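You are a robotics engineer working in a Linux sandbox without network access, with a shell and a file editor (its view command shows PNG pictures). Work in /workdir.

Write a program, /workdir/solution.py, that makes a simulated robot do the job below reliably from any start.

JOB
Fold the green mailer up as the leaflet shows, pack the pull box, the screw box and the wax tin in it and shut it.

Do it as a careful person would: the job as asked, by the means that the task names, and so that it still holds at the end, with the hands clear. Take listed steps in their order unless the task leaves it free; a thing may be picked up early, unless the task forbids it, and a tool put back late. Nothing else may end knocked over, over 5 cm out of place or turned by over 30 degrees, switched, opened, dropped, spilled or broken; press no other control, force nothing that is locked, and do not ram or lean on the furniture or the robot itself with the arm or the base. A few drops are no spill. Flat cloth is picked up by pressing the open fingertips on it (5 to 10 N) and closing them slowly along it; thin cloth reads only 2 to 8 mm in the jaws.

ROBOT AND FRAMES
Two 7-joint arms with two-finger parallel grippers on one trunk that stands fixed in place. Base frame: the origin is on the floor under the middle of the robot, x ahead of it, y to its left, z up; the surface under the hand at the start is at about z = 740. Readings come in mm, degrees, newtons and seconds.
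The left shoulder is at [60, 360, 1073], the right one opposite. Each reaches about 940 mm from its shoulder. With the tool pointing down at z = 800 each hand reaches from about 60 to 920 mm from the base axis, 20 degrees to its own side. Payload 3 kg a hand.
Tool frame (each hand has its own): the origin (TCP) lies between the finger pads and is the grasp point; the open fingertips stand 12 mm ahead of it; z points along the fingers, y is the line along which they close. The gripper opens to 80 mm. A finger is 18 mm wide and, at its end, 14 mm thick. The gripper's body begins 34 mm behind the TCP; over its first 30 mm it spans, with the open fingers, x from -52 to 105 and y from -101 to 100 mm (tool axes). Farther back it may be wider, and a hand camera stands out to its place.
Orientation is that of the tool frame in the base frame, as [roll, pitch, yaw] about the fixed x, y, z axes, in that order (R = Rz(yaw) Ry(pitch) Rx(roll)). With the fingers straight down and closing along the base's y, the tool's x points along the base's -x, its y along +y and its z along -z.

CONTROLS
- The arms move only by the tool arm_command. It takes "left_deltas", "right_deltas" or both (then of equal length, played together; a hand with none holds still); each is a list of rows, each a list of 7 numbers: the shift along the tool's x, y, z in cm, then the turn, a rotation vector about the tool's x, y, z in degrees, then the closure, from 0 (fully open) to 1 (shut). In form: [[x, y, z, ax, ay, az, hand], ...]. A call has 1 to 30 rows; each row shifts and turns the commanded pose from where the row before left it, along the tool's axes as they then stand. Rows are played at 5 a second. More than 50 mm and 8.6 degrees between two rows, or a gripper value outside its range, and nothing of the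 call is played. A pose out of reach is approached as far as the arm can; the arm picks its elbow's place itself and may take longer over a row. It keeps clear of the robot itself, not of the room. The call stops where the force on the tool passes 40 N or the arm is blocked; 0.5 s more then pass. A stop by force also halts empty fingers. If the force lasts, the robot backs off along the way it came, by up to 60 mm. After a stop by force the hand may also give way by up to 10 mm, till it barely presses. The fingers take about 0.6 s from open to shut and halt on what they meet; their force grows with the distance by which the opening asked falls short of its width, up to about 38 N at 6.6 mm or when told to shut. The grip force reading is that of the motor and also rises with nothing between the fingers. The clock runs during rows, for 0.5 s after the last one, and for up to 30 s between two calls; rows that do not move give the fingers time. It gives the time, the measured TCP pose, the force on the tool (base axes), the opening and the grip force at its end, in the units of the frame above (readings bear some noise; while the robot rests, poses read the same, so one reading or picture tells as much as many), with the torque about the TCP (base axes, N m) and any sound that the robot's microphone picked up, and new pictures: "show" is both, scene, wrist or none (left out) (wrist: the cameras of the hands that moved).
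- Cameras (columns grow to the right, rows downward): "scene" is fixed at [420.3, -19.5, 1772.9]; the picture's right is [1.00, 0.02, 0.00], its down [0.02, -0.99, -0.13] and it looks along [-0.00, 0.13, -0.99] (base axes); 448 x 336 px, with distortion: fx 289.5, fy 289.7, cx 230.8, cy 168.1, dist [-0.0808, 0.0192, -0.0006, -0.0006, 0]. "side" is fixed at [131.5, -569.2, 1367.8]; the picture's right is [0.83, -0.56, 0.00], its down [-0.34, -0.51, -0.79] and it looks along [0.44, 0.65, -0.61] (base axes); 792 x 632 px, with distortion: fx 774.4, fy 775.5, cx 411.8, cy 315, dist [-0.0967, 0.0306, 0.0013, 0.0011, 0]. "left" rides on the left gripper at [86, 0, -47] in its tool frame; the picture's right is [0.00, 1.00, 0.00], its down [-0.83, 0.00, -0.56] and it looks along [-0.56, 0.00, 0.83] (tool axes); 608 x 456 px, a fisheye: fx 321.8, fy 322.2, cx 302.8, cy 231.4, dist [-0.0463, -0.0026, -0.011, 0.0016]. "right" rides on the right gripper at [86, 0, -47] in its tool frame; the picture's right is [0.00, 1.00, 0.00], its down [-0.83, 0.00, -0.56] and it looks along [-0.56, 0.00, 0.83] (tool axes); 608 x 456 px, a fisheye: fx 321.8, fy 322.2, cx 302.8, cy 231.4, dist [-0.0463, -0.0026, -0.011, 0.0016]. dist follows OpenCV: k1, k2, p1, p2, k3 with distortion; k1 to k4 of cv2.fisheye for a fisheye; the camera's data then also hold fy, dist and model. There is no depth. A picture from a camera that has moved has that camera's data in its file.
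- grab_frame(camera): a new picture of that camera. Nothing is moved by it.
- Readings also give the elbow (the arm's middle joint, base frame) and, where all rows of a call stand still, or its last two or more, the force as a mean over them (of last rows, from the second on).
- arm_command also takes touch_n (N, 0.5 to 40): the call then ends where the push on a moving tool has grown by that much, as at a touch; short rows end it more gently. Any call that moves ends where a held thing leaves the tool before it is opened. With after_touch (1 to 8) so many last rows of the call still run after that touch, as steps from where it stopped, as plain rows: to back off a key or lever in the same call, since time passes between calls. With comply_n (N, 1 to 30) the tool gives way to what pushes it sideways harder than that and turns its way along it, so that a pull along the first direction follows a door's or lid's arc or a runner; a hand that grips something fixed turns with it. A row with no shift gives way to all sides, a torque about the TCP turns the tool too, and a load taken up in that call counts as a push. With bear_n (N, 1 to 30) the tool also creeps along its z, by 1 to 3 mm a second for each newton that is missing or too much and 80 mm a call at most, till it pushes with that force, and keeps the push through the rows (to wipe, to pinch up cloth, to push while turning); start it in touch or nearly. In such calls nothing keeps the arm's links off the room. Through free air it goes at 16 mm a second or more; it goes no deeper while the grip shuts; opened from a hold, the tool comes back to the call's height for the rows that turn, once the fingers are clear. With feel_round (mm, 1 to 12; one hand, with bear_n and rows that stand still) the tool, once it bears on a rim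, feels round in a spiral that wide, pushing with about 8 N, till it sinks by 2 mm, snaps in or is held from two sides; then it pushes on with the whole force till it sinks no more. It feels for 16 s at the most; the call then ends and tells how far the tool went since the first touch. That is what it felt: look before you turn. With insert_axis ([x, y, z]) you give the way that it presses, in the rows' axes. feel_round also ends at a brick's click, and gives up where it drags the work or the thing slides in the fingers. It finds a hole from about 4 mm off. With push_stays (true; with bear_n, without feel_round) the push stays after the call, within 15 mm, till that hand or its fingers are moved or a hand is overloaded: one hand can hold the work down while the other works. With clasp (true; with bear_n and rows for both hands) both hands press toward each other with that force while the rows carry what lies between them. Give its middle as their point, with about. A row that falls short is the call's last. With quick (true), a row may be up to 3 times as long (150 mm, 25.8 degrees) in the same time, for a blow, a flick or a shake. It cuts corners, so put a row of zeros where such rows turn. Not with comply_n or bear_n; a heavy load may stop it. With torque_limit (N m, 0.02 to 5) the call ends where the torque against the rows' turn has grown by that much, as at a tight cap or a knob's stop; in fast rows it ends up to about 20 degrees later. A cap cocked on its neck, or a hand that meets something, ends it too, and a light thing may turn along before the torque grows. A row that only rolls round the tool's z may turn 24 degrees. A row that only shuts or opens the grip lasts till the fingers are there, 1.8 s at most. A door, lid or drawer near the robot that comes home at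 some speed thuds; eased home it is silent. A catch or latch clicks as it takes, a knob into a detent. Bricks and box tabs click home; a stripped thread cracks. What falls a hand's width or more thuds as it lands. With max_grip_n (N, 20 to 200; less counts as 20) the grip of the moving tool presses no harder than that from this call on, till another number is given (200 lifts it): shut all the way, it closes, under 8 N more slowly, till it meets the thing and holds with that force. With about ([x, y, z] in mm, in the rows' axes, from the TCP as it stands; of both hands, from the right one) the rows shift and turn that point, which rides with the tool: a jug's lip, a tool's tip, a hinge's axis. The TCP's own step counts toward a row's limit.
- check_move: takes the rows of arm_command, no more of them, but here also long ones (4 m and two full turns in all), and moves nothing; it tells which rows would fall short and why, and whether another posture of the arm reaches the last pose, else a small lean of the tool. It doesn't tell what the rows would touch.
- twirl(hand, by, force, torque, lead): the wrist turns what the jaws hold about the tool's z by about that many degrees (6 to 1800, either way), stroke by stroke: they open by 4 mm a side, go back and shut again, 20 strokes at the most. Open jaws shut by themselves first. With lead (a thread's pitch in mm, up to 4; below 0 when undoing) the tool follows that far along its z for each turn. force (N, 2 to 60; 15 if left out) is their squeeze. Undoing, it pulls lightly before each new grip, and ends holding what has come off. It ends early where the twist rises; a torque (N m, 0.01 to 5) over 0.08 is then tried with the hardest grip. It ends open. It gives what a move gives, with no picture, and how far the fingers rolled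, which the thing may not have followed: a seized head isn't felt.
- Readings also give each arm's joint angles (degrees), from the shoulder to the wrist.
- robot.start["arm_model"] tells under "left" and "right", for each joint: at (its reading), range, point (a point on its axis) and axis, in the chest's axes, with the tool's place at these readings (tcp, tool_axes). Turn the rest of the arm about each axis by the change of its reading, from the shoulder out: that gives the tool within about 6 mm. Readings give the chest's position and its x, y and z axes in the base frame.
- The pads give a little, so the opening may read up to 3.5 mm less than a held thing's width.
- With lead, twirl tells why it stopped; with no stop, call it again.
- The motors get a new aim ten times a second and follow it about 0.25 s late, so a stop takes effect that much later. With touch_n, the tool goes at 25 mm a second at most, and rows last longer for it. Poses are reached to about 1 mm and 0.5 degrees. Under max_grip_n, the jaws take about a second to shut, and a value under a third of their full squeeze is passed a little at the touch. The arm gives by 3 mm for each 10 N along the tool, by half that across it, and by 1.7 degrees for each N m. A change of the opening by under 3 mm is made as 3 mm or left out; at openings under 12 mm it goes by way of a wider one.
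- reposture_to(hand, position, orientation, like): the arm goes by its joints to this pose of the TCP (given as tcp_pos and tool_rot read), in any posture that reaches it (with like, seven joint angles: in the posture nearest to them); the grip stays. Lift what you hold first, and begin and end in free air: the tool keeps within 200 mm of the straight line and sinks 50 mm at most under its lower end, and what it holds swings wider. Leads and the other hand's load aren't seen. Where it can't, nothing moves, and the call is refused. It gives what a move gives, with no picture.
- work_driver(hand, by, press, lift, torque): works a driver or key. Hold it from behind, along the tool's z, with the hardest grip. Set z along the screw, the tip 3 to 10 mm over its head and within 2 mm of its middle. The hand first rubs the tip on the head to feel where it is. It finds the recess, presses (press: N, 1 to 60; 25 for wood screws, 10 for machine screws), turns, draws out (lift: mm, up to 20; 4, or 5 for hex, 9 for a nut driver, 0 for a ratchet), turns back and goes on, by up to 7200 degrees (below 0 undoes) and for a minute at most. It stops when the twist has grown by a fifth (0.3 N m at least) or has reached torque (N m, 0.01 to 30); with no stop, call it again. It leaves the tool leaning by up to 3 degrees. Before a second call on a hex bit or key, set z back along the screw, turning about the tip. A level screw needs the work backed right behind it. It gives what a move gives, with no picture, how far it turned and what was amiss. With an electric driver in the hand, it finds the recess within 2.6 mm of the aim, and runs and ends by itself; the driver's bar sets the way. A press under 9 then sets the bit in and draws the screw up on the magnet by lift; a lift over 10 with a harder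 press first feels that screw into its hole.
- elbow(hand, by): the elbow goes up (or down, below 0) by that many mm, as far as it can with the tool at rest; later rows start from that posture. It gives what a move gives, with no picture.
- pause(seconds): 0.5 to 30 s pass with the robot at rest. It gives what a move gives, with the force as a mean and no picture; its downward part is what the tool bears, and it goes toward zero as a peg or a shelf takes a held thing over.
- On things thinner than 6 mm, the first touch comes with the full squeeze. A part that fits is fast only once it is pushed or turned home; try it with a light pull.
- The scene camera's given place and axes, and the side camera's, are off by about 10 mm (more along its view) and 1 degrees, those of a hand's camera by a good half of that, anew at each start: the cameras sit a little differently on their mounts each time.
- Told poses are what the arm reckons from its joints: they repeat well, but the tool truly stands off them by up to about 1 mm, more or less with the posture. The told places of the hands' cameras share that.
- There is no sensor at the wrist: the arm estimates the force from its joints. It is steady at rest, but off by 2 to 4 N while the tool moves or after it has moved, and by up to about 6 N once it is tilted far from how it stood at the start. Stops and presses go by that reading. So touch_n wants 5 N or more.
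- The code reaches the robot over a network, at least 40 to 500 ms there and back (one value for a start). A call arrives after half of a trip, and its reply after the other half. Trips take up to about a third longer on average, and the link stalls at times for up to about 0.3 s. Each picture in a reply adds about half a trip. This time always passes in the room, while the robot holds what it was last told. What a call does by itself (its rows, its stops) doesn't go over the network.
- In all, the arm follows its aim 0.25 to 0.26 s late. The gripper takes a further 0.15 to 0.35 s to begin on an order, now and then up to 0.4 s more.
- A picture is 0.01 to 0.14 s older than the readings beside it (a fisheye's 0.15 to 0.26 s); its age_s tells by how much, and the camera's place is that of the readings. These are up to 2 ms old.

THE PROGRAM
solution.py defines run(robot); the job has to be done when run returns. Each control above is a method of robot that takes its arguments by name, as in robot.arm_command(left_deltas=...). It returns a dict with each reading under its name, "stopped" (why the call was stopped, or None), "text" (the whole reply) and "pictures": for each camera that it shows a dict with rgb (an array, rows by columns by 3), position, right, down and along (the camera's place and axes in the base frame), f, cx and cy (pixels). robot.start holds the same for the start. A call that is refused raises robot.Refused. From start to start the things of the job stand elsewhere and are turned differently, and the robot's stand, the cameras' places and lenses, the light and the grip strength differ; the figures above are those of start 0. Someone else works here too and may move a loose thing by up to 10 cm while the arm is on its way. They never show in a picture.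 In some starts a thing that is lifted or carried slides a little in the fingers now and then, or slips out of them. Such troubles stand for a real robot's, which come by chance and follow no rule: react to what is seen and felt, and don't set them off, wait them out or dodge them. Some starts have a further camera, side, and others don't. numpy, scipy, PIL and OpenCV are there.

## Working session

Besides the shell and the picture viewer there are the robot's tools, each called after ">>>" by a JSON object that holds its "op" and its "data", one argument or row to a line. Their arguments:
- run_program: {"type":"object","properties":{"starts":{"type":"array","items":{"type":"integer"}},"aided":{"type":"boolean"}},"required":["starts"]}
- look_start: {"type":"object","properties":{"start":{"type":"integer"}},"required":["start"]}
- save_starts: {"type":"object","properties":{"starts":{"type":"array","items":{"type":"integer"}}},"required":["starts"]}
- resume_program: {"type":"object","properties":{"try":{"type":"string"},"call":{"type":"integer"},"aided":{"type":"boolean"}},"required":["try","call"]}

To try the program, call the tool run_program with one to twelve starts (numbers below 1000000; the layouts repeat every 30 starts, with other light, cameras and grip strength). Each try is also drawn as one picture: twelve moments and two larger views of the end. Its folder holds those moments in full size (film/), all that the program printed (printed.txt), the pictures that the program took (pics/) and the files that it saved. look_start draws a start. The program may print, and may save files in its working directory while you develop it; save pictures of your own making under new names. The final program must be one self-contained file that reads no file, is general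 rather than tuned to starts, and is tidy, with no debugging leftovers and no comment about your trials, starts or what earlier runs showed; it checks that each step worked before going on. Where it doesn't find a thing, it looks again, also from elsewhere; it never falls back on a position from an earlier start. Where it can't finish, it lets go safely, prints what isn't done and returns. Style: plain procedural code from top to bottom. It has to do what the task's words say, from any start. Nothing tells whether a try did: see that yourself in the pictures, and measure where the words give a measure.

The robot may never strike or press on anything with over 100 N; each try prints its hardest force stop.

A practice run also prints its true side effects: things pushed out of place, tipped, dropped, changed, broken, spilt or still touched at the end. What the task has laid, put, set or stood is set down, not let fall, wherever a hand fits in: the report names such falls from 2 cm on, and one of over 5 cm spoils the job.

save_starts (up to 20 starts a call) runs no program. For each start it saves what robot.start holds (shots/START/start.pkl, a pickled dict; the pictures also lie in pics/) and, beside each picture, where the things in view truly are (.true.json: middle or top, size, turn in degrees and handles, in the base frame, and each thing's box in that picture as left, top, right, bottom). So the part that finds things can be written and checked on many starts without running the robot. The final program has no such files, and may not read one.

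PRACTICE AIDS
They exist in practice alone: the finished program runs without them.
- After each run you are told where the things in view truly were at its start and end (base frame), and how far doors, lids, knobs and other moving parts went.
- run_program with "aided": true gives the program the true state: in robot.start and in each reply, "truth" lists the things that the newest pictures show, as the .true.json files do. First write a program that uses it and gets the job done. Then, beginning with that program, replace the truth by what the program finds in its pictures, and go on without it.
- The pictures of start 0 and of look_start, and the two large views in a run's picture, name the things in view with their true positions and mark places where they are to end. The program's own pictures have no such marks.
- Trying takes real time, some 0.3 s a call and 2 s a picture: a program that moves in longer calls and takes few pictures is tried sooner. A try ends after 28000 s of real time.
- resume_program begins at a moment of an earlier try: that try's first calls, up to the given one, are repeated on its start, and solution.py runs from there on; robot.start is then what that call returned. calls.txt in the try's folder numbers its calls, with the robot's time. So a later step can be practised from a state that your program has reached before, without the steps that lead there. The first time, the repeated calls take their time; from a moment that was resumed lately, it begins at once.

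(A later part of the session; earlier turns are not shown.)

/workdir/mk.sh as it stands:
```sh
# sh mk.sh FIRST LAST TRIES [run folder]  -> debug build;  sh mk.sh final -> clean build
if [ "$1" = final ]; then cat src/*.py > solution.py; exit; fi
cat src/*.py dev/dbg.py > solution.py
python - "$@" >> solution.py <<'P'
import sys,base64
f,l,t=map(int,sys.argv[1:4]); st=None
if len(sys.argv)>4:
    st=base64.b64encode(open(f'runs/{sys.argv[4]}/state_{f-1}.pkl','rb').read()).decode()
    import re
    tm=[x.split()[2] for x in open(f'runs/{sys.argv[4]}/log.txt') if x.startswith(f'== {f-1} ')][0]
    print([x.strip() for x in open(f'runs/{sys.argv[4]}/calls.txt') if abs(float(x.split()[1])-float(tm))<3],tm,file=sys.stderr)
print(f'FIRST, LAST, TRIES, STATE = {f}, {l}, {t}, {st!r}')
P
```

```bash
cd /workdir; cat src/4_tray.py src/5_lid.py
```

```text
# ---------------------------------------------------------------- raising the back and the front wall

def holds_card(hand, layers=1):
    return abs(width(hand) - 3 * layers) < 1.2 + 0.4 * layers


def lift_front_edge(squeeze):
    """The left hand pins the back wall; a right finger pad presses on the front edge and lifts it by friction."""
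    pin, R = downward(180, 42), astride(87.5, -1)

    def pad(angle, depth, dw=0):
        radius, tilt = 171 - depth, 6 * min(angle / 12, 1)
        point = [56.5 - radius * cosd(angle) + tilt * sind(angle), -62, 0.6 + radius * sind(angle) + tilt * cosd(angle) + dw]
        return put(point, R, (0, 38, 12), 76)

    ready('left', [60, 200, 250], pin, 72)
    ready('right', [-80, -140, 250], R, 76)
    go_both({'left': [put([78, 60, 120], pin, (-9, 0, 12)), put([78, -45, 10], pin, (-9, 0, 12))],
             'right': [pad(0, -10, 150), pad(0, -10, 10)]})
    go('left', put([78, -45, -2], pin, (-9, 0, 12)), step=1.5)
    go('right', pad(0, -6, 0.7), step=2)
    before = lag('left')[0] - lag('right')[0]
    go('right', pad(0, 6.3, 0.7), step=2)
    felt = lag('left')[0] - lag('right')[0] - before
    depth = 6.3 + np.clip(squeeze - felt, -2.5, 3.5)
    go('right', pad(0, depth, 0.7), pad(0, depth, -3), step=1.5)
    go('right', *[pad(angle, depth - angle / 60) for angle in range(1, 44, 3)], step=4)
    rest(5)
    go('right', *[pad(angle, depth - angle / 60) for angle in range(40, 27, -3)], pad(20, depth - 3.3), pad(14, depth - 4.3), pad(14, -25), step=6)


def fork_front_edge(start):
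    """Slips one right finger under the raised front edge, lifts it further and takes hold of it."""
    def fork(angle, radius):
        return put([56.5 - radius * cosd(angle), -62, 1.5 + radius * sind(angle)], astride(max(45, angle), -1), (0, 20, 0), 40)

    go('right', fork(start - 3, 200), fork(start - 3, 168), *[fork(angle, 168) for angle in np.arange(start + 4, 51, 5)], step=15)
    go('right', floor_raised(55), step=10)
    grip('right', 0)


def floor_raised(angle, front=0, dw=0):
    """Where the right hand holds the front wall when the floor stands at an angle and the wall is bent from it."""
    hinge = np.array([56.5 - 113 * cosd(angle), -62, 1.5 + 113 * sind(angle) + dw])
    return hinge + 52 * np.array([-cosd(angle + front), 0, sind(angle + front)]), astride(angle + front, -1), None


def carry_to(x, waypoint):
    S['model'] = {**S['model'], 'x': x, 'y': 0, 'yaw': 0}
    go('right', waypoint, step=15)


def bend_back_wall():
    """Turns the floor over onto the lid by its front edge; laid down again, it leaves the back wall standing."""
    for squeeze in (5.2, 6.5, 4.2):
        look()
        lift_front_edge(squeeze)
        fork_front_edge(16)
        go('left', put([78, -45, 15], downward(180, 42), (-9, 0, 12)), step=3)
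        shift('left', [20, 60, 70], [0, 230, 200])
        if holds_card('right'):
            break
        withdraw()
        square_blank()
    require(holds_card('right'), 'the front edge does not come up')
    carry_to(S['crease'], floor_raised(55))
    pin = downward(270, 42)
    ready('left', [130, 200, 250], pin, 66)
    go('left', put([180, 45, 100], pin, (-9, 0, 12)), put([180, 45, 10], pin, (-9, 0, 12)))
    go('left', put([180, 45, -1.5], pin, (-9, 0, 12)), step=1.5)
    go('right', *[floor_raised(angle, dw=-1) for angle in range(60, 106, 5)], step=15)
    shift('left', [0, 0, 16], step=3)
    shift('left', [0, 150, 100], [-80, 300, 230])
    for angle in range(110, 141, 5):
        behind = 0.6 * max(0, angle - 125)
        go('right', (floor_raised(angle, -behind)[0], astride(angle - 1.4 * behind, -1), None), step=15)
    rest(DWELL)
    go('right', *[floor_raised(angle) for angle in range(130, 54, -5)], step=15)
    carry_to(S['flat'], floor_raised(55))
    go('right', *[floor_raised(angle, 55 - angle) for angle in range(50, -1, -5)], step=15)
    carry_to(S['work'], floor_raised(0, 55))
    go('right', *[floor_raised(0, angle, -1) for angle in range(60, 91, 5)], step=5)
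    expect(back=68, front=48, lid=0, flap=0)
    grip('right', 40)
    shift('right', [-15, 0, 0], [-35, 0, 30], [-35, 0, 100], step=10)
    look()
    require(S['model']['back'] > 58, 'the back wall does not stay up')


def bend_front_wall():
    """The left hand pins the floor while the right fingertips push the front wall far over."""
    R = downward(180, -28)

    def push(angle):
        return touch([-56.5 - 46 * cosd(angle), -42, 1.5 + 46 * sind(angle)], [-sind(angle), 0, -cosd(angle)], R, opening=50)

    look()
    start = S['model']['front'] - 16
    ready('left', [11, 150, 260], downward(180, 7), 80)
    go('left', ([11, 88, 113], None, None), ([11, 88, 23], None, None))
    go('left', ([11, 88, 9.5], None, None), step=1.5)
    ready('right', [-130, -90, 250], R, 50)
    go('right', ([-150, -42, 100], R, None), ([-150, -42, 60], R, None), push(start))
    go('right', *map(push, np.linspace(start, 120, 10)), step=10)
    go('right', *map(push, (128, 135, 145, 152, 158)), step=4)
    rest(DWELL)
    go('right', *map(push, range(150, 59, -10)), ([-150, -42, 60], R, None), step=10)
    go('right', ([-140, -70, 200], R, None))
    shift('left', [0, 0, 14], step=3)
    shift('left', [0, 0, 90], [-10, 70, 220])
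    expect(front=93, left_front_ear=-30, right_front_ear=-30)
    look()
    require(S['model']['front'] > 80, 'the front wall does not stay up')


# ---------------------------------------------------------------- folding the side walls

def take_front_wall(hand, v):
    """Pinches the front wall, v from its middle on the hand's side, and presses the mailer to the table."""
    side, angle = SIDE[hand], S['model']['front']
    R, place = astride(90, side), np.array([-56.5, v * side, 46.5])
    over = place - [45 * cosd(angle), 0, 0]
    ready(hand, [-90, 170 * side, 260], R, 40)
    go(hand, (over + [-50, 0, 70], R, None), (over + [-10, 0, 50], R, None))
    go(hand, (over + [-4, 0, 0], R, None), step=15)
    go(hand, (place, R, 0))
    rest(0.5)
    require(holds_card(hand), 'the fingers missed the front wall')
    shift(hand, [0, 0, -3.5], step=2)
    expect(front=90, loose=False)


def leave_front_wall(hand):
    shift(hand, [0, 0, 3.5])
    grip(hand, 40)
    shift(hand, [-4, 0, 55], [-50, 0, 70], [-50, 130 * SIDE[hand], 200], step=20)


def fold_ears(hand):
    """Pushes the front ear and then the back ear far in, until they stay across the side."""
    side, finger = SIDE[hand], (0, -25 * SIDE[hand], 12)
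    outside, behind, inside = downward(180, 0, -22 * side), downward(180 + 90 * side, 65), downward(180, -26, -15 * side)

    def front(angle):
        point = [-56.5 + 42 * sind(angle), side * (90 + 42 * cosd(angle)), 42]
        return touch(point, [-cosd(angle), side * sind(angle), 0], outside, finger, (9, 7), 36)

    def back(angle, R):
        point = [56.5 - 44 * sind(angle), side * (90 + 44 * cosd(angle)), 36]
        return touch(point, [cosd(angle), side * sind(angle), 0], R, *((finger, (9, 7)) if R is inside else ()))

    ready(hand, [-20, 220 * side, 250], outside, 36)
    go(hand, put([-105, 135 * side, 90], outside, finger), front(-55))
    go(hand, *map(front, [*range(-45, 91, 15), *range(100, 146, 9)]), step=10)
    rest(DWELL)
    go(hand, *map(front, range(135, 59, -15)), put([-20, 160 * side, 80], outside, finger), step=15)
    expect(**{hand + ' front ear': 86}, loose=False)
    go(hand, put([0, 200 * side, 120], outside, opening=0), put([100, 200 * side, 60], behind),
       put([100, 180 * side, 36], behind), put([100, 133 * side, 36], behind), step=25)
    go(hand, put([60, 133 * side, 36], behind), *[back(angle, behind) for angle in range(20, 91, 10)], step=10)
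    go(hand, back(70, behind), back(50, behind), put([40, 170 * side, 45], behind), step=15)
    go(hand, put([0, 220 * side, 120], behind), put([-10, 170 * side, 90], inside, finger, 36), put([35, 148 * side, 36], inside, finger))
    go(hand, *[back(angle, inside) for angle in [*range(50, 101, 10), *range(110, 147, 9)]], step=10)
    rest(DWELL)
    go(hand, *[back(angle, inside) for angle in range(135, 59, -15)], put([10, 180 * side, 100], inside, finger), step=15)
    expect(**{hand + ' back ear': 83}, loose=False)


def raise_side(hand):
    """The holding hand tips the mailer so that this one gets under the side panel and can push it up."""
    side, holder, low = SIDE[hand], OTHER[hand], from_side(SIDE[hand], 46, 0)
    held, hinge = aim(holder), np.array([56.5, 0, 0])

    def tipped(angle, dw=3):
        return hinge + rot(ACROSS, angle) @ (held[0] + dw * UP - hinge), rot(ACROSS, angle) @ held[1], None

    def under(angle, radius=108, R=low, u=-32):
        return touch([u, side * (93.5 + radius * cosd(angle)), 1.5 + radius * sind(angle)], [0, side * sind(angle), -cosd(angle)], R)

    def on_table(v, w):
        return put([-32, v * side, w], low, (-9, 0, 12))

    ready(hand, [-10, 220 * side, 200], low, 0)
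    go_both({hand: [on_table(232, 100), on_table(232, 2)], holder: [tipped(0), tipped(18)]})
    go_both({hand: [on_table(217, 2), on_table(212, 12), under(22, 112), under(30, 110), under(35)],
             holder: [tipped(18), tipped(18), tipped(12), tipped(0, 5), tipped(0, 1.5)]}, step=5)
    go(hand, *[under(40 + 40 * k, R=from_side(side, 46 - 16 * k, 90 * k), u=-32 + 26 * k) for k in np.linspace(0, 1, 9)], step=10)
    require(holds_card(holder), 'the front wall slipped out')


def push_back_wall(hand):
    """Leaves the front wall and pushes the lid's top forward until the back wall stands square."""
    v, u = 50 * SIDE[hand], 56.5 + 190 * cosd(S['model']['back']) / sind(S['model']['back'])
    shift(hand, [0, 0, 2])
    grip(hand, 60)
    shift(hand, [0, 0, 70], step=10)
    go(hand, ([-20, v, 250], astride(90, SIDE[hand]), None), ([u - 4, v, 250], None, None), ([u - 4, v, 202], None, None))
    go(hand, ([(u + 35) / 2, v, 210], None, None), ([18, v, 212], None, None), step=8)


def roll_side(hand):
    """One finger backs the outer wall while the other rolls the inner wall over it and into the floor's slots."""
    side, holder = SIDE[hand], OTHER[hand]

    def over(angle, lean, opening, spare=0):
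        R = from_side(side, lean, 90)
        top = np.array([-6, side * (93.5 - 7 * sind(angle / 2)), 61 + 7 * cosd(angle / 2)])
        along, normal = np.array([0, -side * sind(angle), cosd(angle)]), [0, side * cosd(angle), sind(angle)]
        place = touch(top + 44 * along, normal, R, (0, -side * (opening / 2 + 7), 12), (9, 7))[0]
        gap = side * (place + R @ [0, side * opening / 2, 12])[1] - 95.5 - spare
        if angle > 70 or (angle > 30 and gap < 0):
            place = place + along * gap / sind(angle)
        return place, R, opening

    def seat(v, w, opening):
        return [-6, v * side, w], from_side(side, 0, 90), opening

    go(hand, over(-22, 30, 50), step=3)
    go(hand, *[over(angle, 35, 50, 6) for angle in range(-15, 66, 10)], step=6)
    go(hand, over(72, 35, 50, 5), over(80, 35, 50, 2), over(88, 33, 50), step=4)
    leaning = S['model']['back'] < 86
    if leaning:
        push_back_wall(holder)
    else:
        leave_front_wall(holder)
    S['clicks'] = 0
    go(hand, over(95, 28, 44), over(100, 24, 38), over(110, 16, 38), over(120, 16, 38),
       over(130, 8, 38), over(137, 8, 38), over(144, 3, 38), step=4)
    for waypoint in (seat(80.5, 34, 30), seat(83.5, 29, 24), seat(83.5, 25.5, 24), seat(87, 25.5, 16), seat(90, 25.5, 0)):
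        go(hand, waypoint, waypoint, step=2)
    rest(0.5)
    closed = holds_card(hand, 3)
    grip(hand, 32)
    shift(hand, [0, 0, 65], [-30, 130 * side, 125])
    if leaning:
        shift(holder, [40, 0, 0], [40, 0, 50], [-20, -120 * side, 70], step=15)
    expect(back=91, **{f'{hand} {panel}': angle for panel, angle in
                       (('front ear', 90), ('back ear', 90), ('outer wall', 90), ('wall top', 82), ('inner wall', 98))}, loose=False)
    require(closed, f'the {hand} side wall did not close')


def fold_side(hand):
    look()
    take_front_wall(OTHER[hand], 64)
    look(hand)
    fold_ears(hand)
    raise_side(hand)
    roll_side(hand)
    look()


# ---------------------------------------------------------------- the lid's wings and flap

def fold_wing(hand):
    """Pushes a wing of the upright lid far in while the other hand holds the front wall."""
    side, name, R = SIDE[hand], hand + ' wing', from_side(SIDE[hand], 65, 90)
    finger = (0, -22 * np.sign(R[2, 1]), 12)

    def push(angle):
        point = [56.5 - 42 * sind(angle), side * (82 + 42 * cosd(angle)), 125]
        return touch(point, [cosd(angle), side * sind(angle), 0], rot(UP, side * np.interp(angle, [90, 150], [0, 15])) @ R, finger, (9, 7))

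    look()
    take_front_wall(OTHER[hand], 26)
    ready(hand, [70, 250 * side, 210], R, 30)
    go(hand, put([85, 200 * side, 125], R, finger), push(-25))
    go(hand, *map(push, [*range(0, 121, 15), 130, 140, 148, 155, 162]), step=8)
    rest(DWELL)
    go(hand, *map(push, range(140, 59, -15)), put([0, 220 * side, 150], R, finger), step=15)
    leave_front_wall(OTHER[hand])
    expect(**{name: 87})
    look()
    require(S['model'][name] > 78, f'the {name} does not stay folded')


def take_side_wall():
    """The left hand pinches its side wall near the front, leaning clear of the lid."""
    place, R = np.array([-29, 90, 52]), downward(180, -38)
    ready('left', [-50, 170, 250], downward(180), 44)
    go('left', (place + [-28, 30, 70], None, None), (place + [-20, 0, 40], R, None))
    go('left', (place, R, None), step=15)
    grip('left', 0)
    require(holds_card('left', 3), 'the fingers missed the side wall')
    shift('left', [0, 0, -3], step=2)


def leave_side_wall():
    shift('left', [0, 0, 3])
    grip('left', 32)
    place = aim('left')[0]
    go('left', (place + [-20, 0, 27], None, None), (place + [-22, 55, 30], downward(180, -25), None),
       (place + [-15, 140, 55], downward(180), None), (place + [60, 200, 130], None, None), step=20)


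def along_lid(angle):
    """The direction of a lid that has swung forward from upright by this angle."""
    return np.array([-sind(angle), 0, cosd(angle)])


def flap_crease(angle, v):
    return np.array([56.5, v, 60.5]) + 109.5 * along_lid(angle)


def fold_flap():
    """Holds the flap upright and carries it back and down, which creases the flap and leaves the lid wide open."""
    def hold(angle, reach=42):
        return flap_crease(angle, -35) + reach * UP, astride(90, -1), None

    look()
    take_side_wall()
    ready('right', [20, -150, 280], astride(90, -1), 48)
    go('right', hold(0, 90), hold(0))
    grip('right', 0)
    require(holds_card('right'), 'the fingers missed the flap')
    go('right', *map(hold, range(-5, -111, -5)), step=10)
    rest(DWELL)
    go('right', *map(hold, range(-105, -59, 5)), step=10)
    grip('right', 40)
    go('right', hold(-60, 110), ([60, -200, 260], None, None))
    leave_side_wall()
    expect(lid=-60, flap=60)
    look()
    require(S['model']['lid'] < -50 and S['model']['flap'] > 45, 'the lid does not stay open')


# ---------------------------------------------------------------- packing

def bring_in(hand, name, R, place):
    """Carries a thing low to the mailer's side and lifts it over the wall to above a place (u, v)."""
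    low, high = THINGS[name][2] + 25, THINGS[name][2] + 80
    side = SIDE[hand]
    go(hand, ([-20, 210 * side, low], R, None), step=25)
    go(hand, ([-20, 180 * side, high], R, None), ([*place, high], R, None), step=25)


def lies_inside(name):
    """The thing's u and v if it is seen on the mailer's floor, else None."""
    views = look()
    origin, turn = mailer_frame()
    seen = spot(views, name, origin, 90, floor=3)
    return None if seen is None else (turn.T @ (np.append(seen[:2], TABLE) - origin))[:2]


def pack_pull_box():
    """Sets the pull box down across the floor and slides it against the back wall."""
    name = 'pull box'
    set_aside(name)
    look()
    hand, _, span = pick(name, [48], 13)
    S['things'][name] = None
    bring_in(hand, name, rot(ACROSS, -10) @ downward(90 * SIDE[hand]), (-12, 0))
    require(holds(hand, span), f'the {name} slipped out')
    go(hand, ([0, 0, 75], None, None), ([6, 0, 41], None, None), step=6)
    grip(hand, span + 6)
    go(hand, ([0, 0, 75], None, None), ([-20, 0, 140], None, None), step=10)
    go(hand, ([-32, 0, 140], downward(180), 48), ([-32, 0, 70], None, None))
    go(hand, ([-32, 0, 33], None, None), step=8)
    go(hand, ([-1, 0, 33], None, None), ([-8, 0, 33], None, None), step=4)
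    go(hand, ([-20, 0, 200], None, None))
    seen = lies_inside(name)
    require(seen is not None and seen[0] > 26, f'the {name} does not lie at the back wall')


def pack_in_front(name, v):
    """Lowers a thing just behind the front wall and draws it back to the pull box, out of the flap's way."""
    length, breadth, height = THINGS[name]
    set_aside(name)
    look()
    hand, _, span = pick(name, [length], 13)
    S['things'][name] = None
    front, back, low = -52 + breadth / 2, 8 - breadth / 2, height + 15.5
    bring_in(hand, name, downward(180), (front + 14, v / 2))
    require(holds(hand, span), f'the {name} slipped out')
    go(hand, ([front + 14, v * 0.7, height + 44], None, None), step=10)
    go(hand, ([front, v * 0.85, height + 40], None, None), ([front, v, low], None, None), ([back, v, low], None, None), step=5)
    shift(hand, [-1.5, 0, 0])
    grip(hand, span + 5.5)
    shift(hand, [0, 0, 40], step=8)
    go(hand, ([-20, v, 200], None, None))
    seen = lies_inside(name)
    require(seen is not None and seen[0] - breadth / 2 > -50, f'the {name} does not lie clear of the front wall')


# ---------------------------------------------------------------- shutting

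def shut_lid():
    """One right finger swings the lid over by its flap and tucks the flap in; the other presses the lid home."""
    upright = astride(90, -1)

    def push_flap(lid, flap, pitch):
        R, heel = rot(ACROSS, -pitch) @ upright, 14 * (lid + flap - 90 < pitch)
        point = flap_crease(lid, -35) + (30 + heel) * along_lid(lid + flap) + 1.5 * along_lid(lid + flap - 90)
        return put(point, R, (0, 21 + heel, 12), 42)

    def swing_lid(angles, span, pitches):
        go('right', *[push_flap(angle, 88, np.interp(angle, span, pitches)) for angle in angles], step=8)

    def press_lid(lid, opening=80):
        point = flap_crease(lid, -35) - 31 * along_lid(lid) + 1.5 * along_lid(lid - 90)
        return put(point, rot(ACROSS, -np.interp(lid, [68, 90], [22, 10])) @ upright, (0, -opening / 2, 12), opening)

    look()
    lid = S['model']['lid']
    start = push_flap(lid, S['model']['flap'] - 25, -15)
    take_side_wall()
    ready('right', [100, -170, 280], start[1], 42)
    go('right', (start[0] + 70 * UP, None, None), start)
    go('right', push_flap(lid, 60, -15), push_flap(lid + 2, 75, -15), step=6)
    swing_lid(np.linspace(lid + 8, 15, 11), [-30, 18], [-15, 0])
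    leave_side_wall()
    swing_lid([22, 29, 36, 42, 48], [18, 48], [0, 15])
    backstop = downward(180, 45)
    ready('left', [90, 260, 200], backstop, 80)
    go('left', put([100, 150, 90], backstop, (9, 0, 12)), put([85, 20, 52], backstop, (9, 0, 12)))
    go('left', put([57.5, 20, 52], backstop, (9, 0, 12)), step=4)
    go('right', *[push_flap(lid, flap, np.interp(lid, [48, 64], [15, 22]))
                  for lid, flap in ((52, 99), (56, 109), (60, 112), (64, 112), (68, 106))], step=3)
    go('right', *[press_lid(68, opening) for opening in range(44, 81, 6)], *map(press_lid, (76, 84, 90, 93)), step=3)
    rest(DWELL)
    shift('left', [28, 0, 0], [40, 230, 70])
    shift('right', [0, 0, 12], step=3)
    shift('right', [0, 0, 70], [50, -150, 160])
    expect(lid=90)
    expect(flap=90, left_wing=90, right_wing=90, loose=False)
    look()
    require(S['model']['lid'] > 86, 'the lid does not stay shut')
```

View /workdir/start0/pics/000_side.png

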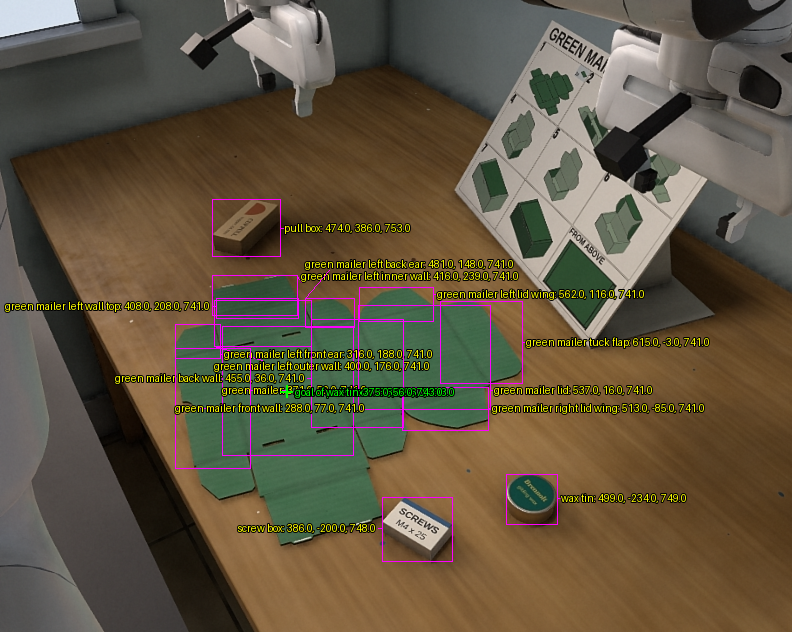

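```bash
cd /workdir; sh mk.sh 0 13 1; python -c "import solution"
```

```text
(no output)
```

>>> {"op": "run_program", "data": {
  "starts": [0,14],
  "aided": true
}}

```text
start 0: the program ran to its end; ended at 181 s after 120 calls; force stops 1, the hardest at 40 N; side effects: mailer is still touched; picture: runs/042_start0/film.png
truly, at the start (base frame, mm): green mailer middle [371.0, 56.0, 741.0], turned -104.0 degrees; pull box middle [474.0, 386.0, 753.0], turned -145.0 degrees; green mailer inside top [375.0, 56.0, 743.0], turned -104.0 degrees; screw box middle [386.0, -200.0, 748.0], turned -69.0 degrees; wax tin middle [499.0, -234.0, 749.0], turned -90.0 degrees; green mailer left inner wall middle [416.0, 239.0, 741.0], turned to 0.0 degrees (shut 90.0, open 0.0); green mailer left back ear middle [481.0, 148.0, 741.0], turned to 0.0 degrees (shut 90.0, open 0.0); green mailer left wall top middle [408.0, 208.0, 741.0], turned to 0.0 degrees (shut 90.0, open 0.0); green mailer left outer wall middle [400.0, 176.0, 741.0], turned to -0.0 degrees (shut 90.0, open 0.0); green mailer left lid wing middle [562.0, 116.0, 741.0], turned to 0.0 degrees (shut 90.0, open 0.0); green mailer left front ear middle [316.0, 188.0, 741.0], turned to -0.0 degrees (shut 90.0, open 0.0); green mailer back wall middle [455.0, 36.0, 741.0], turned to -0.0 degrees (shut 90.0, open 0.0); green mailer lid middle [537.0, 16.0, 741.0], turned to -0.0 degrees (shut 90.0, open 0.0); green mailer right lid wing middle [513.0, -85.0, 741.0], turned to 0.0 degrees (shut 90.0, open 0.0); green mailer front wall middle [288.0, 77.0, 741.0], turned to 0.0 degrees (shut 90.0, open 0.0); green mailer tuck flap middle [615.0, -3.0, 741.0], turned to -0.0 degrees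 (shut 90.0, open 0.0)
truly, at the end (base frame, mm): green mailer middle [374.0, 46.0, 741.0], turned -103.0 degrees; pull box middle [478.0, 440.0, 753.0], turned -180.0 degrees; green mailer inside top [378.0, 45.0, 743.0], turned -103.0 degrees; screw box middle [560.0, -440.0, 748.0], turned -91.0 degrees; wax tin middle [439.0, -440.0, 749.0], turned -93.0 degrees; green mailer back wall middle [458.0, 27.0, 741.0], turned to 0.0 degrees (shut 90.0, open 0.0); green mailer front wall middle [290.0, 64.0, 742.0], turned to 0.1 degrees (shut 90.0, open 0.0); green mailer right outer wall middle [347.0, -74.0, 742.0], turned to 0.0 degrees (shut 90.0, open 0.0); green mailer right back ear middle [432.0, -85.0, 742.0], turned to 0.0 degrees (shut 90.0, open 0.0); green mailer right front ear middle [266.0, -48.0, 742.0], turned to 0.0 degrees (shut 90.0, open 0.0); green mailer right wall top middle [340.0, -106.0, 742.0], turned to -0.0 degrees (shut 90.0, open 0.0); green mailer left outer wall middle [401.0, 166.0, 742.0], turned to 0.0 degrees (shut 90.0, open 0.0); green mailer left back ear middle [482.0, 139.0, 742.0], turned to 0.0 degrees (shut 90.0, open 0.0); green mailer left front ear middle [317.0, 176.0, 742.0], turned to 0.0 degrees (shut 90.0, open 0.0); green mailer lid middle [540.0, 8.0, 741.0], turned to -0.0 degrees (shut 90.0, open 0.0); green mailer right inner wall middle [333.0, -138.0, 742.0], turned to -0.0 degrees (shut 90.0, open 0.0)
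truly, parts that move: green mailer left inner wall turns from 90 (shut) to 0 (open) degrees: 0 at the start, 0 to 0 on the way, 0 at the end; green mailer left back ear turns from 90 (shut) to 0 (open) degrees: 0 at the start, 0 to 0 on the way, 0 at the end; green mailer left wall top turns from 90 (shut) to 0 (open) degrees: 0 at the start, 0 to 0 on the way, -0 at the end; green mailer left outer wall turns from 90 (shut) to 0 (open) degrees: -0 at the start, -0 to -0 on the way, 0 at the end; green mailer left lid wing turns from 90 (shut) to 0 (open) degrees: 0 at the start, 0 to 0 on the way, 0 at the end; green mailer left front ear turns from 90 (shut) to 0 (open) degrees: -0 at the start, -0 to -0 on the way, 0 at the end; green mailer back wall turns from 90 (shut) to 0 (open) degrees: -0 at the start, -0 to -0 on the way, 0 at the end; green mailer lid turns from 90 (shut) to 0 (open) degrees: -0 at the start, -0 to -0 on the way, -0 at the end
Could not lay it square: stopped in row 7 (right hand): the force on the tool passed its limit at 40 N (the readings are from after the stop); the commanded pose is now the measured one

start 14: the program ran to its end; ended at 68 s after 38 calls; force stops 0; side effects: none; picture: runs/042_start14/film.png
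truly, at the start (base frame, mm): green mailer middle [614.0, -21.0, 741.0], turned -53.0 degrees; pull box middle [714.0, 364.0, 753.0], turned -85.0 degrees; green mailer inside top [617.0, -19.0, 743.0], turned -53.0 degrees; screw box middle [625.0, -254.0, 748.0], turned -103.0 degrees; wax tin middle [741.0, -304.0, 749.0], turned -94.0 degrees; green mailer right front ear middle [615.0, -164.0, 741.0], turned to -0.0 degrees (shut 90.0, open 0.0); green mailer right inner wall middle [727.0, -171.0, 741.0], turned to 0.0 degrees (shut 90.0, open 0.0); green mailer right wall top middle [708.0, -146.0, 741.0], turned to 0.0 degrees (shut 90.0, open 0.0); green mailer right outer wall middle [688.0, -119.0, 741.0], turned to -0.0 degrees (shut 90.0, open 0.0); green mailer left inner wall middle [500.0, 129.0, 741.0], turned to 0.0 degrees (shut 90.0, open 0.0); green mailer left wall top middle [520.0, 103.0, 741.0], turned to 0.0 degrees (shut 90.0, open 0.0); green mailer left back ear middle [612.0, 121.0, 741.0], turned to 0.0 degrees (shut 90.0, open 0.0); green mailer left outer wall middle [540.0, 77.0, 741.0], turned to -0.0 degrees (shut 90.0, open 0.0); green mailer front wall middle [545.0, -73.0, 741.0], turned to 0.0 degrees (shut 90.0, open 0.0); green mailer left lid wing middle [688.0, 165.0, 741.0], turned to 0.0 degrees (shut 90.0, open 0.0); green mailer right back ear middle [751.0, -62.0, 741.0], turned to 0.0 degrees (shut 90.0, open 0.0)
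truly, at the end (base frame, mm): green mailer middle [614.0, -21.0, 741.0], turned -53.0 degrees; pull box middle [714.0, 364.0, 753.0], turned -85.0 degrees; green mailer inside top [617.0, -19.0, 743.0], turned -53.0 degrees; screw box middle [625.0, -254.0, 748.0], turned -103.0 degrees; wax tin middle [801.0, -299.0, 749.0], turned -104.0 degrees; green mailer right inner wall middle [727.0, -171.0, 741.0], turned to 0.0 degrees (shut 90.0, open 0.0); green mailer right wall top middle [708.0, -146.0, 741.0], turned to 0.0 degrees (shut 90.0, open 0.0); green mailer right front ear middle [615.0, -164.0, 741.0], turned to -0.0 degrees (shut 90.0, open 0.0); green mailer right outer wall middle [688.0, -119.0, 741.0], turned to -0.0 degrees (shut 90.0, open 0.0); green mailer right back ear middle [751.0, -62.0, 741.0], turned to 0.0 degrees (shut 90.0, open 0.0); cabinet project board middle [900.0, -270.0, 510.0], turned -90.0 degrees; green mailer front wall middle [545.0, -73.0, 741.0], turned to 0.0 degrees (shut 90.0, open 0.0); green mailer right lid wing middle [813.0, -1.0, 741.0], turned to 0.0 degrees (shut 90.0, open 0.0); green mailer back wall middle [682.0, 31.0, 741.0], turned to -0.0 degrees (shut 90.0, open 0.0); green mailer left inner wall middle [500.0, 129.0, 741.0], turned to 0.0 degrees (shut 90.0, open 0.0); green mailer left wall top middle [520.0, 103.0, 741.0], turned to 0.0 degrees (shut 90.0, open 0.0)
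truly, parts that move: green mailer right front ear turns from 90 (shut) to 0 (open) degrees: -0 at the start, -0 to -0 on the way, -0 at the end; green mailer right inner wall turns from 90 (shut) to 0 (open) degrees: 0 at the start, 0 to 0 on the way, 0 at the end; green mailer right wall top turns from 90 (shut) to 0 (open) degrees: 0 at the start, 0 to 0 on the way, 0 at the end; green mailer right outer wall turns from 90 (shut) to 0 (open) degrees: -0 at the start, -0 to -0 on the way, -0 at the end; green mailer left inner wall turns from 90 (shut) to 0 (open) degrees: 0 at the start, 0 to 0 on the way, 0 at the end; green mailer left wall top turns from 90 (shut) to 0 (open) degrees: 0 at the start, 0 to 0 on the way, 0 at the end; green mailer left back ear turns from 90 (shut) to 0 (open) degrees: 0 at the start, 0 to 0 on the way, 0 at the end; green mailer left outer wall turns from 90 (shut) to 0 (open) degrees: -0 at the start, -0 to -0 on the way, -0 at the end
Could not clear the space round it: the fingers missed the wax tin
```

```bash
cd /workdir; cut -c1-230 runs/042_start0/log.txt | grep -v "set_aside\|pick:" | tail -50; echo; cut -c1-230 runs/042_start14/log.txt
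```

```text
  62 approach:651 l[ 48.6 345.3 310.1] w80.0 F2 r[ 193.9 -252.9   92.7] w75.0 F2 (371,56,741,-14,t0) 
  spot v8 wax tin [ 435.4 -287.5  266. ] [0.82] | ([435.0, -287.0, 749.0], -93.0, 0)
  64 approach:648 l[ 48.7 345.3 310. ] w80.0 F2 r[ 193.4 -253.   280.1] w75.0 F2 (371,56,741,-14,t0) 
  65 approach:649 l[ 48.7 345.1 310.1] w80.0 F2 r[ 144.4 -319.3  279.5] w75.0 F2 (371,56,741,-14,t0) 
  67 approach:650 l[ 48.4 345.3 310.1] w80.0 F3 r[ 143.3 -319.2   92.5] w75.0 F1 (371,56,741,-14,t0) 
  68 approach:651 l[ 48.6 345.3 310.1] w80.0 F3 r[ 143.7 -319.    92.9] w75.0 F2 (371,56,741,-14,t0) 
  spot v9 wax tin [ 435.4 -287.5  267. ] [0.94] | ([435.0, -287.0, 749.0], -93.0, 0)
  spot v10 wax tin [ 439.9 -441.   267. ] [0.95] | ([439.0, -440.0, 749.0], -93.0, 0)
  84 approach:649 l[ 48.5 345.4 310.1] w80.0 F2 r[  89.2 -242.8  279.6] w65.5 F2 (371,56,741,-14,t0) 
  85 approach:649 l[ 48.6 345.3 310.1] w80.0 F3 r[  89.3 -243.   279.6] w80.0 F2 (371,56,741,-14,t0) 
  87 approach:650 l[ 48.5 345.3 310.1] w80.0 F2 r[  75.5 -247.1   91.9] w80.0 F2 (371,56,741,-14,t0) 
  88 approach:651 l[ 48.6 345.3 310.1] w80.0 F2 r[  75.5 -247.    92.2] w80.0 F2 (371,56,741,-14,t0) 
  spot v11 screw box [ 385.7 -200.1  291. ] [0.87] | ([386.0, -200.0, 748.0], -69.0, 0)
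  TEXT 95.6 stopped in row 6 (right hand): the held thing left the tool; the commanded pose is now the measured one
  spot v12 screw box None [0.1] | ([406.0, -227.0, 748.0], -72.0, 0)
  107 overview:522 l[ 36.6 393.9 310.1] w80.0 F2 r[ 301.  -437.2  280. ] w72.0 F2 (371,56,741,-14,t0) 
  107 overview:521 l[ 37.2 393.5 310. ] w80.0 F2 r[ 301.2 -437.   310.4] w72.0 F3 (371,56,741,-14,t0) 
  110 overview:522 l[ 36.8 393.6 310.1] w80.0 F2 r[ 240.6 -442.   309.8] w72.0 F3 (371,56,741,-14,t0) 
  111 overview:522 l[ 36.8 393.5 310.1] w80.0 F2 r[ 240.5 -442.1  309.8] w80.0 F3 (371,56,741,-14,t0) 
  112 overview:523 l[ 36.8 393.5 310.1] w80.0 F2 r[ 240.5 -442.1  309.8] w80.0 F3 (371,56,741,-14,t0) 
  114 overview:522 l[ 98.5 140.8 310.1] w80.0 F2 r[ 240.6 -441.9  309.5] w80.0 F2 (371,56,741,-14,t0) 
  115 overview:522 l[ 98.5 141.7 310.1] w80.0 F2 r[ 178.7 -188.5  309.9] w80.0 F1 (371,56,741,-14,t0) 
  116 overview:523 l[ 98.6 141.4 310.1] w80.0 F2 r[ 178.8 -188.9  309.9] w80.0 F0 (371,56,741,-14,t0) 
  spot v16 screw box [ 405.4 -227.9  288. ] [0.33, 0.77, 0.29, 0.88] | ([406.0, -227.0, 748.0], -72.0, 0)
  120 approach:647 l[ 48.6 345.1 310.2] w80.0 F2 r[ 179.1 -189.4  309.8] w80.0 F2 (371,56,741,-14,t0) 
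  122 approach:649 l[ 48.7 345.2 310. ] w80.0 F1 r[ 101.1 -267.8  280.4] w80.0 F2 (371,56,741,-14,t0) 
  124 approach:650 l[ 48.4 345.1 310.2] w80.0 F1 r[ 100.4 -267.5   92.7] w80.0 F2 (371,56,741,-14,t0) 
  125 approach:651 l[ 48.5 345.3 310.1] w80.0 F2 r[ 100.5 -267.7   92.2] w80.0 F3 (371,56,741,-14,t0) 
  spot v17 screw box [ 405.4 -227.9  289. ] [0.86] | ([406.0, -227.0, 748.0], -72.0, 0)
  spot v18 screw box [ 560.1 -439.9  269. ] [0.86] | ([560.0, -440.0, 748.0], -91.0, 0)
  144 approach:649 l[ 20.8 342.8 279.9] w80.0 F3 r[ 300.9 -437.5  280.1] w72.3 F1 (371,56,741,-14,t0) 
  145 approach:649 l[ 20.8 342.8 279.8] w74.0 F3 r[ 300.9 -437.4  280.1] w72.3 F1 (371,56,741,-14,t0) 
  147 approach:650 l[ 20.3 343.1 101.8] w74.0 F1 r[ 300.6 -437.5  280.2] w72.3 F1 (371,56,741,-14,t0) 
  148 approach:651 l[ 20.5 343.  101.8] w74.0 F1 r[ 300.9 -437.4  280.1] w72.3 F1 (371,56,741,-14,t0) 
  spot v19 pull box [474.2 387.1 215. ] [0.91] | ([474.0, 386.0, 753.0], -145.0, 0)
  spot v20 pull box [479. 441. 181.] [0.88] | ([478.0, 440.0, 753.0], -180.0, 0)
== 1 161.9
  166 look:437 l[ -0.5 169.9 280.4] w64.5 F1 r[ 300.7 -437.4  280.2] w72.3 F2 (371,56,741,-14,t0) 
  167 look:437 l[ -0.3 169.9 280.3] w80.0 F1 r[ 300.9 -437.3  280.1] w72.3 F2 (371,56,741,-14,t0) 
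  169 look:437 l[  0.  169.9 280.1] w80.0 F1 r[  -0.4 -170.1  280. ] w72.3 F2 (371,56,741,-14,t0) 
  170 look:437 l[  0.  169.9 280.1] w80.0 F1 r[  -0.3 -170.1  280.1] w80.0 F2 (371,56,741,-14,t0) 
  171 look:438 l[  0.  169.9 280.1] w80.0 F1 r[  -0.3 -170.1  280.1] w80.0 F2 (371,56,741,-14,t0) 
  fit v22 q=1.02 (370.6,56.2,-13.7)  | (371,56,741,-14,t0) 
  173 square_blank:720 l[ 48.2 350.9 310.1] w80.0 F2 r[  -0.1 -170.1  280.1] w80.0 F2 (371,56,741,-14,t0) 
  176 square_blank:721 l[ 47.5 350.2 310. ] w80.0 F3 r[  0.3  -0.1 199.9] w80.0 F1 (371,56,741,-14,t0) 
  177 square_blank:722 l[ 47.6 350.1 310. ] w80.0 F2 r[ 0.3 -0.2 23.5] w80.0 F3 (371,56,741,-14,t0) 
  179 square_blank:723 l[ 47.6 350.2 310. ] w80.0 F2 r[-0.4  0.5 15. ] w80.0 F8 (371,57,741,-14,t0) 
  TEXT 180.9 stopped in row 7 (right hand): the force on the tool passed its limit at 40 N (the readings are from after the stop); the commanded pose is now the measured one
  181 square_blank:725 l[ 47.7 350.2 310. ] w80.0 F2 r[ 12.5 -27.8  15. ] w80.0 F2 (374,46,741,-13,t0) 
Could not lay it square: stopped in row 7 (right hand): the force on the tool passed its limit at 40 N (the readings are from after the stop); the commanded pose is now the measured one ['    ~~~~^^^^^^^^^^^^', '    ~~~~^^^^^^^^^^

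  2 survey:575 l[500.  299.4 329.9] w80.0 F2 r[ 499.3 -300.3  330.8] w80.0 F1 (614,-21,741,37,t0) 
  4 overview:522 l[500.1 429.6 309.5] w80.0 F4 r[ 499.5 -300.4  330.4] w80.0 F2 (614,-21,741,37,t0) 
  7 overview:522 l[500.  429.7 309.7] w80.0 F3 r[ 499.8 -429.7  309.8] w80.0 F2 (614,-21,741,37,t0) 
  8 overview:523 l[500.1 429.8 309.6] w80.0 F3 r[ 499.8 -429.6  309.6] w80.0 F2 (614,-21,741,37,t0) 
  11 overview:522 l[500.2 171.  309.9] w80.0 F4 r[ 499.7 -429.7  309.7] w80.0 F2 (614,-21,741,37,t0) 
  13 overview:522 l[500.7 171.3 310.1] w80.0 F2 r[ 500.2 -170.1  309.8] w80.0 F1 (614,-21,741,37,t0) 
  14 overview:523 l[500.7 171.2 310.1] w80.0 F2 r[ 500.2 -170.3  309.8] w80.0 F1 (614,-21,741,37,t0) 
  17 calibrate:545 l[ 26.3 219.2 310. ] w80.0 F3 r[-286.4 -196.3  310.1] w80.0 F3 (614,-21,741,37,t0) 
  22 calibrate:546 l[113.5  51.3 200.2] w80.0 F3 r[-287.5 -195.7  309.9] w80.0 F3 (614,-21,741,37,t0) 
  23 calibrate:547 l[113.5  51.3 200.2] w80.0 F3 r[-287.5 -195.7  309.9] w80.0 F3 (614,-21,741,37,t0) 
  24 calibrate:545 l[113.5  51.3 200.2] w80.0 F3 r[-287.5 -195.7  309.9] w80.0 F3 (614,-21,741,37,t0) 
  27 calibrate:546 l[  3.6  21.5 199.8] w80.0 F2 r[-287.2 -195.8  309.8] w80.0 F3 (614,-21,741,37,t0) 
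  28 calibrate:547 l[  3.6  21.6 199.8] w80.0 F2 r[-287.3 -195.8  309.9] w80.0 F3 (614,-21,741,37,t0) 
  29 calibrate:548 l[  3.7  21.8 309.8] w80.0 F2 r[-287.2 -195.8  309.8] w80.0 F2 (614,-21,741,37,t0) 
  32 calibrate:549 l[ 24.5 218.6 309.3] w80.0 F4 r[-287.3 -195.8  309.9] w80.0 F2 (614,-21,741,37,t0) 
  34 calibrate:545 l[109.1 331.3 309.7] w80.0 F2 r[-287.2 -195.8  309.8] w80.0 F3 (614,-21,741,37,t0) 
  38 calibrate:546 l[108.9 330.3 309.7] w80.0 F3 r[ -17.4 -124.3  199.6] w80.0 F1 (614,-21,741,37,t0) 
  39 calibrate:547 l[108.8 330.4 309.7] w80.0 F3 r[ -17.5 -123.9  199.5] w80.0 F1 (614,-21,741,37,t0) 
  40 calibrate:545 l[108.8 330.4 309.8] w80.0 F2 r[ -17.5 -123.9  199.5] w80.0 F1 (614,-21,741,37,t0) 
  44 calibrate:546 l[109.  330.3 309.7] w80.0 F3 r[-19.4 -10.  199.9] w80.0 F2 (614,-21,741,37,t0) 
  45 calibrate:547 l[109.  330.3 309.7] w80.0 F2 r[-19.4  -9.9 200. ] w80.0 F2 (614,-21,741,37,t0) 
  46 calibrate:548 l[109.2 330.2 309.6] w80.0 F3 r[-19.9  -9.6 309.7] w80.0 F3 (614,-21,741,37,t0) 
  49 calibrate:549 l[109.  330.3 309.7] w80.0 F2 r[-286.9 -195.4  310. ] w80.0 F3 (614,-21,741,37,t0) 
  fit v7 q=1.00 (612.6,-21.8,37.1)  | (614,-21,741,37,t0) 
  mount [-0.25, 3.04, 6.73, 0.34, 0.63, -0.04] [-0.35, -0.45, -4.22, -0.09, 0.27, -0.03]
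  spot v7 pull box [712.3 362.3 275. ] [0.92, 0.33, 0.43, 0.4] | ([714.0, 364.0, 753.0], -85.0, 0)
  spot v7 screw box [ 623.2 -253.8  257. ] [0.18, 0.87, 0.28, 0.89] | ([625.0, -254.0, 748.0], -103.0, 0)
  spot v7 wax tin [ 740.4 -303.2  265. ] [0.23, 0.9, 0.25, 0.93] | ([741.0, -304.0, 749.0], -94.0, 0)
== 0 49.3
{'work': 450, 'flat': 450, 'crease': 420, 'stand': np.int64(925)}
  60 approach:649 l[110.2 332.5 309.7] w80.0 F2 r[ -67.  -301.1  279.5] w80.0 F3 (614,-21,741,37,t0) 
  61 approach:649 l[110.2 332.5 309.7] w80.0 F1 r[ -66.9 -301.1  279.8] w75.0 F3 (614,-21,741,37,t0) 
  63 approach:650 l[110.3 332.4 309.6] w80.0 F2 r[ -67.5 -301.4   92.8] w75.0 F1 (614,-21,741,37,t0) 
  64 approach:651 l[110.2 332.5 309.7] w80.0 F2 r[ -67.6 -301.3   93. ] w75.0 F1 (614,-21,741,37,t0) 
  spot v8 wax tin [ 739.3 -304.1  266. ] [0.94] | ([741.0, -304.0, 749.0], -94.0, 0)
  67 pick:667 l[110.1 332.5 309.7] w80.0 F3 r[ -68.2 -301.2   17.6] w75.0 F2 (614,-21,741,37,t0) 
  68 pick:668 l[110.2 332.5 309.7] w80.0 F3 r[ -68.4 -301.1   17.4] w0.0 F2 (614,-21,741,37,t0) 
Could not clear the space round it: the fingers missed the wax tin ['    ~~~~^^^^^^^^^^^^', '    ~~~~~~~~~^^^^^^', '                          ~~~~^^^^^^^^^^^^^^^^^^^^^^^^^^^^^^^^^^^^^^^^^^^^^^^^^^^^^^^^^^^^', '    ~~~~~~~^^^^^^^^^
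```

View /workdir/runs/042_start0/film.png

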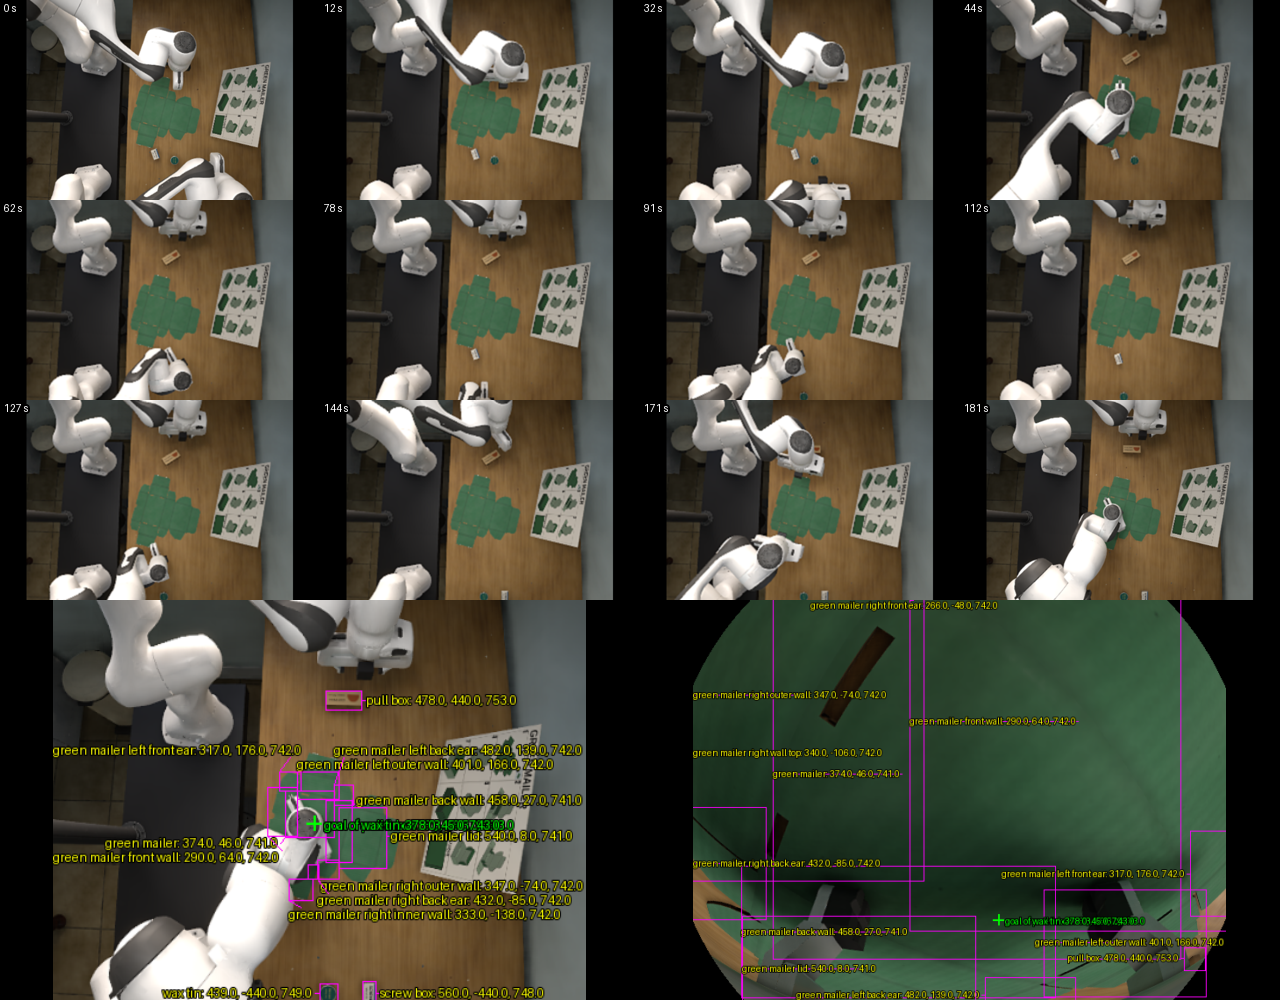

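```bash
cd /workdir; ls dev; grep -n "def " dev/a.py dev/b.py dev/c.py | head -40; grep -n -i -A22 "def .*\(slide\|square\|align\)" dev/*.py | head -90; tail -5 runs/042_start0/calls.txt
```

```text
a.py
b.py
c.py
cam.py
crop.py
dbg.py
dry.py
f.py
g.py
geo.py
h.py
i.py
lib.py
lib0.py
mock.py
dev/a.py:2:def RW(a, sv): return frame([cosd(a), 0, -sind(a)], [0, sv, 0])
dev/a.py:3:def stage_a(H, L, sv):
dev/a.py:10:    def at(a, i, dz=0):
dev/a.py:21:    def fork(a, r=171, ra=45): return tip([56.5 - r * cosd(a), V, 1.5 + r * sind(a)], RW(ra, sv), A1), RW(ra, sv), 1 - w1 / 80
dev/a.py:23:    def grip(a, r=159, g=None): return np.array([56.5 - r * cosd(a), V, 1.5 + r * sind(a)]), RW(a, sv), g
dev/a.py:38:    def fold(b, a, dz=0):
dev/b.py:1:def touch(P, n, R, c=(0, 0, 12), half=(9, 14)):
dev/b.py:5:def fold(**k): S.setdefault('fold', {}).update(k)
dev/b.py:6:def ears(K, s):
dev/b.py:11:    def fe(e, r=42, w=42): return touch([-56.5 + r * sind(e), s * (90 + r * cosd(e)), w], [-cosd(e), s * sind(e), 0], RF, c, (9, 7)), RF, None
dev/b.py:17:    def be(e, r, w, R, **kw): return touch([56.5 - r * sind(e), s * (90 + r * cosd(e)), w], [cosd(e), s * sind(e), 0], R, **kw), R, None
dev/c.py:1:def holdpose(sv, tilt=0, a=90, dz=0, V=64, r=None):
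dev/c.py:5:def sidepose(s, t, roll):
dev/c.py:9:def raise_side(K, H, s):
dev/c.py:13:    def at(a, R, u=U, r=108, **kw): return touch([u, s * (93.5 + r * cosd(a)), 1.5 + r * sind(a)], [0, s * sind(a), -cosd(a)], R, **kw), R, None
dev/c.py:19:def push_lid(H, sv):
dev/c.py:24:def roll_side(K, H, s, first=True, skip=False):
dev/c.py:27:    def over(f, t, o, out=0):
dev/c.py:46:def seat(K, s, U):
dev/c.py:54:def take_front(H, sv):
116 173.3 s reposture_to
117 175.6 s reposture_to
118 177.3 s arm_command
119 179.1 s arm_command
120 180.9 s arm_command
```

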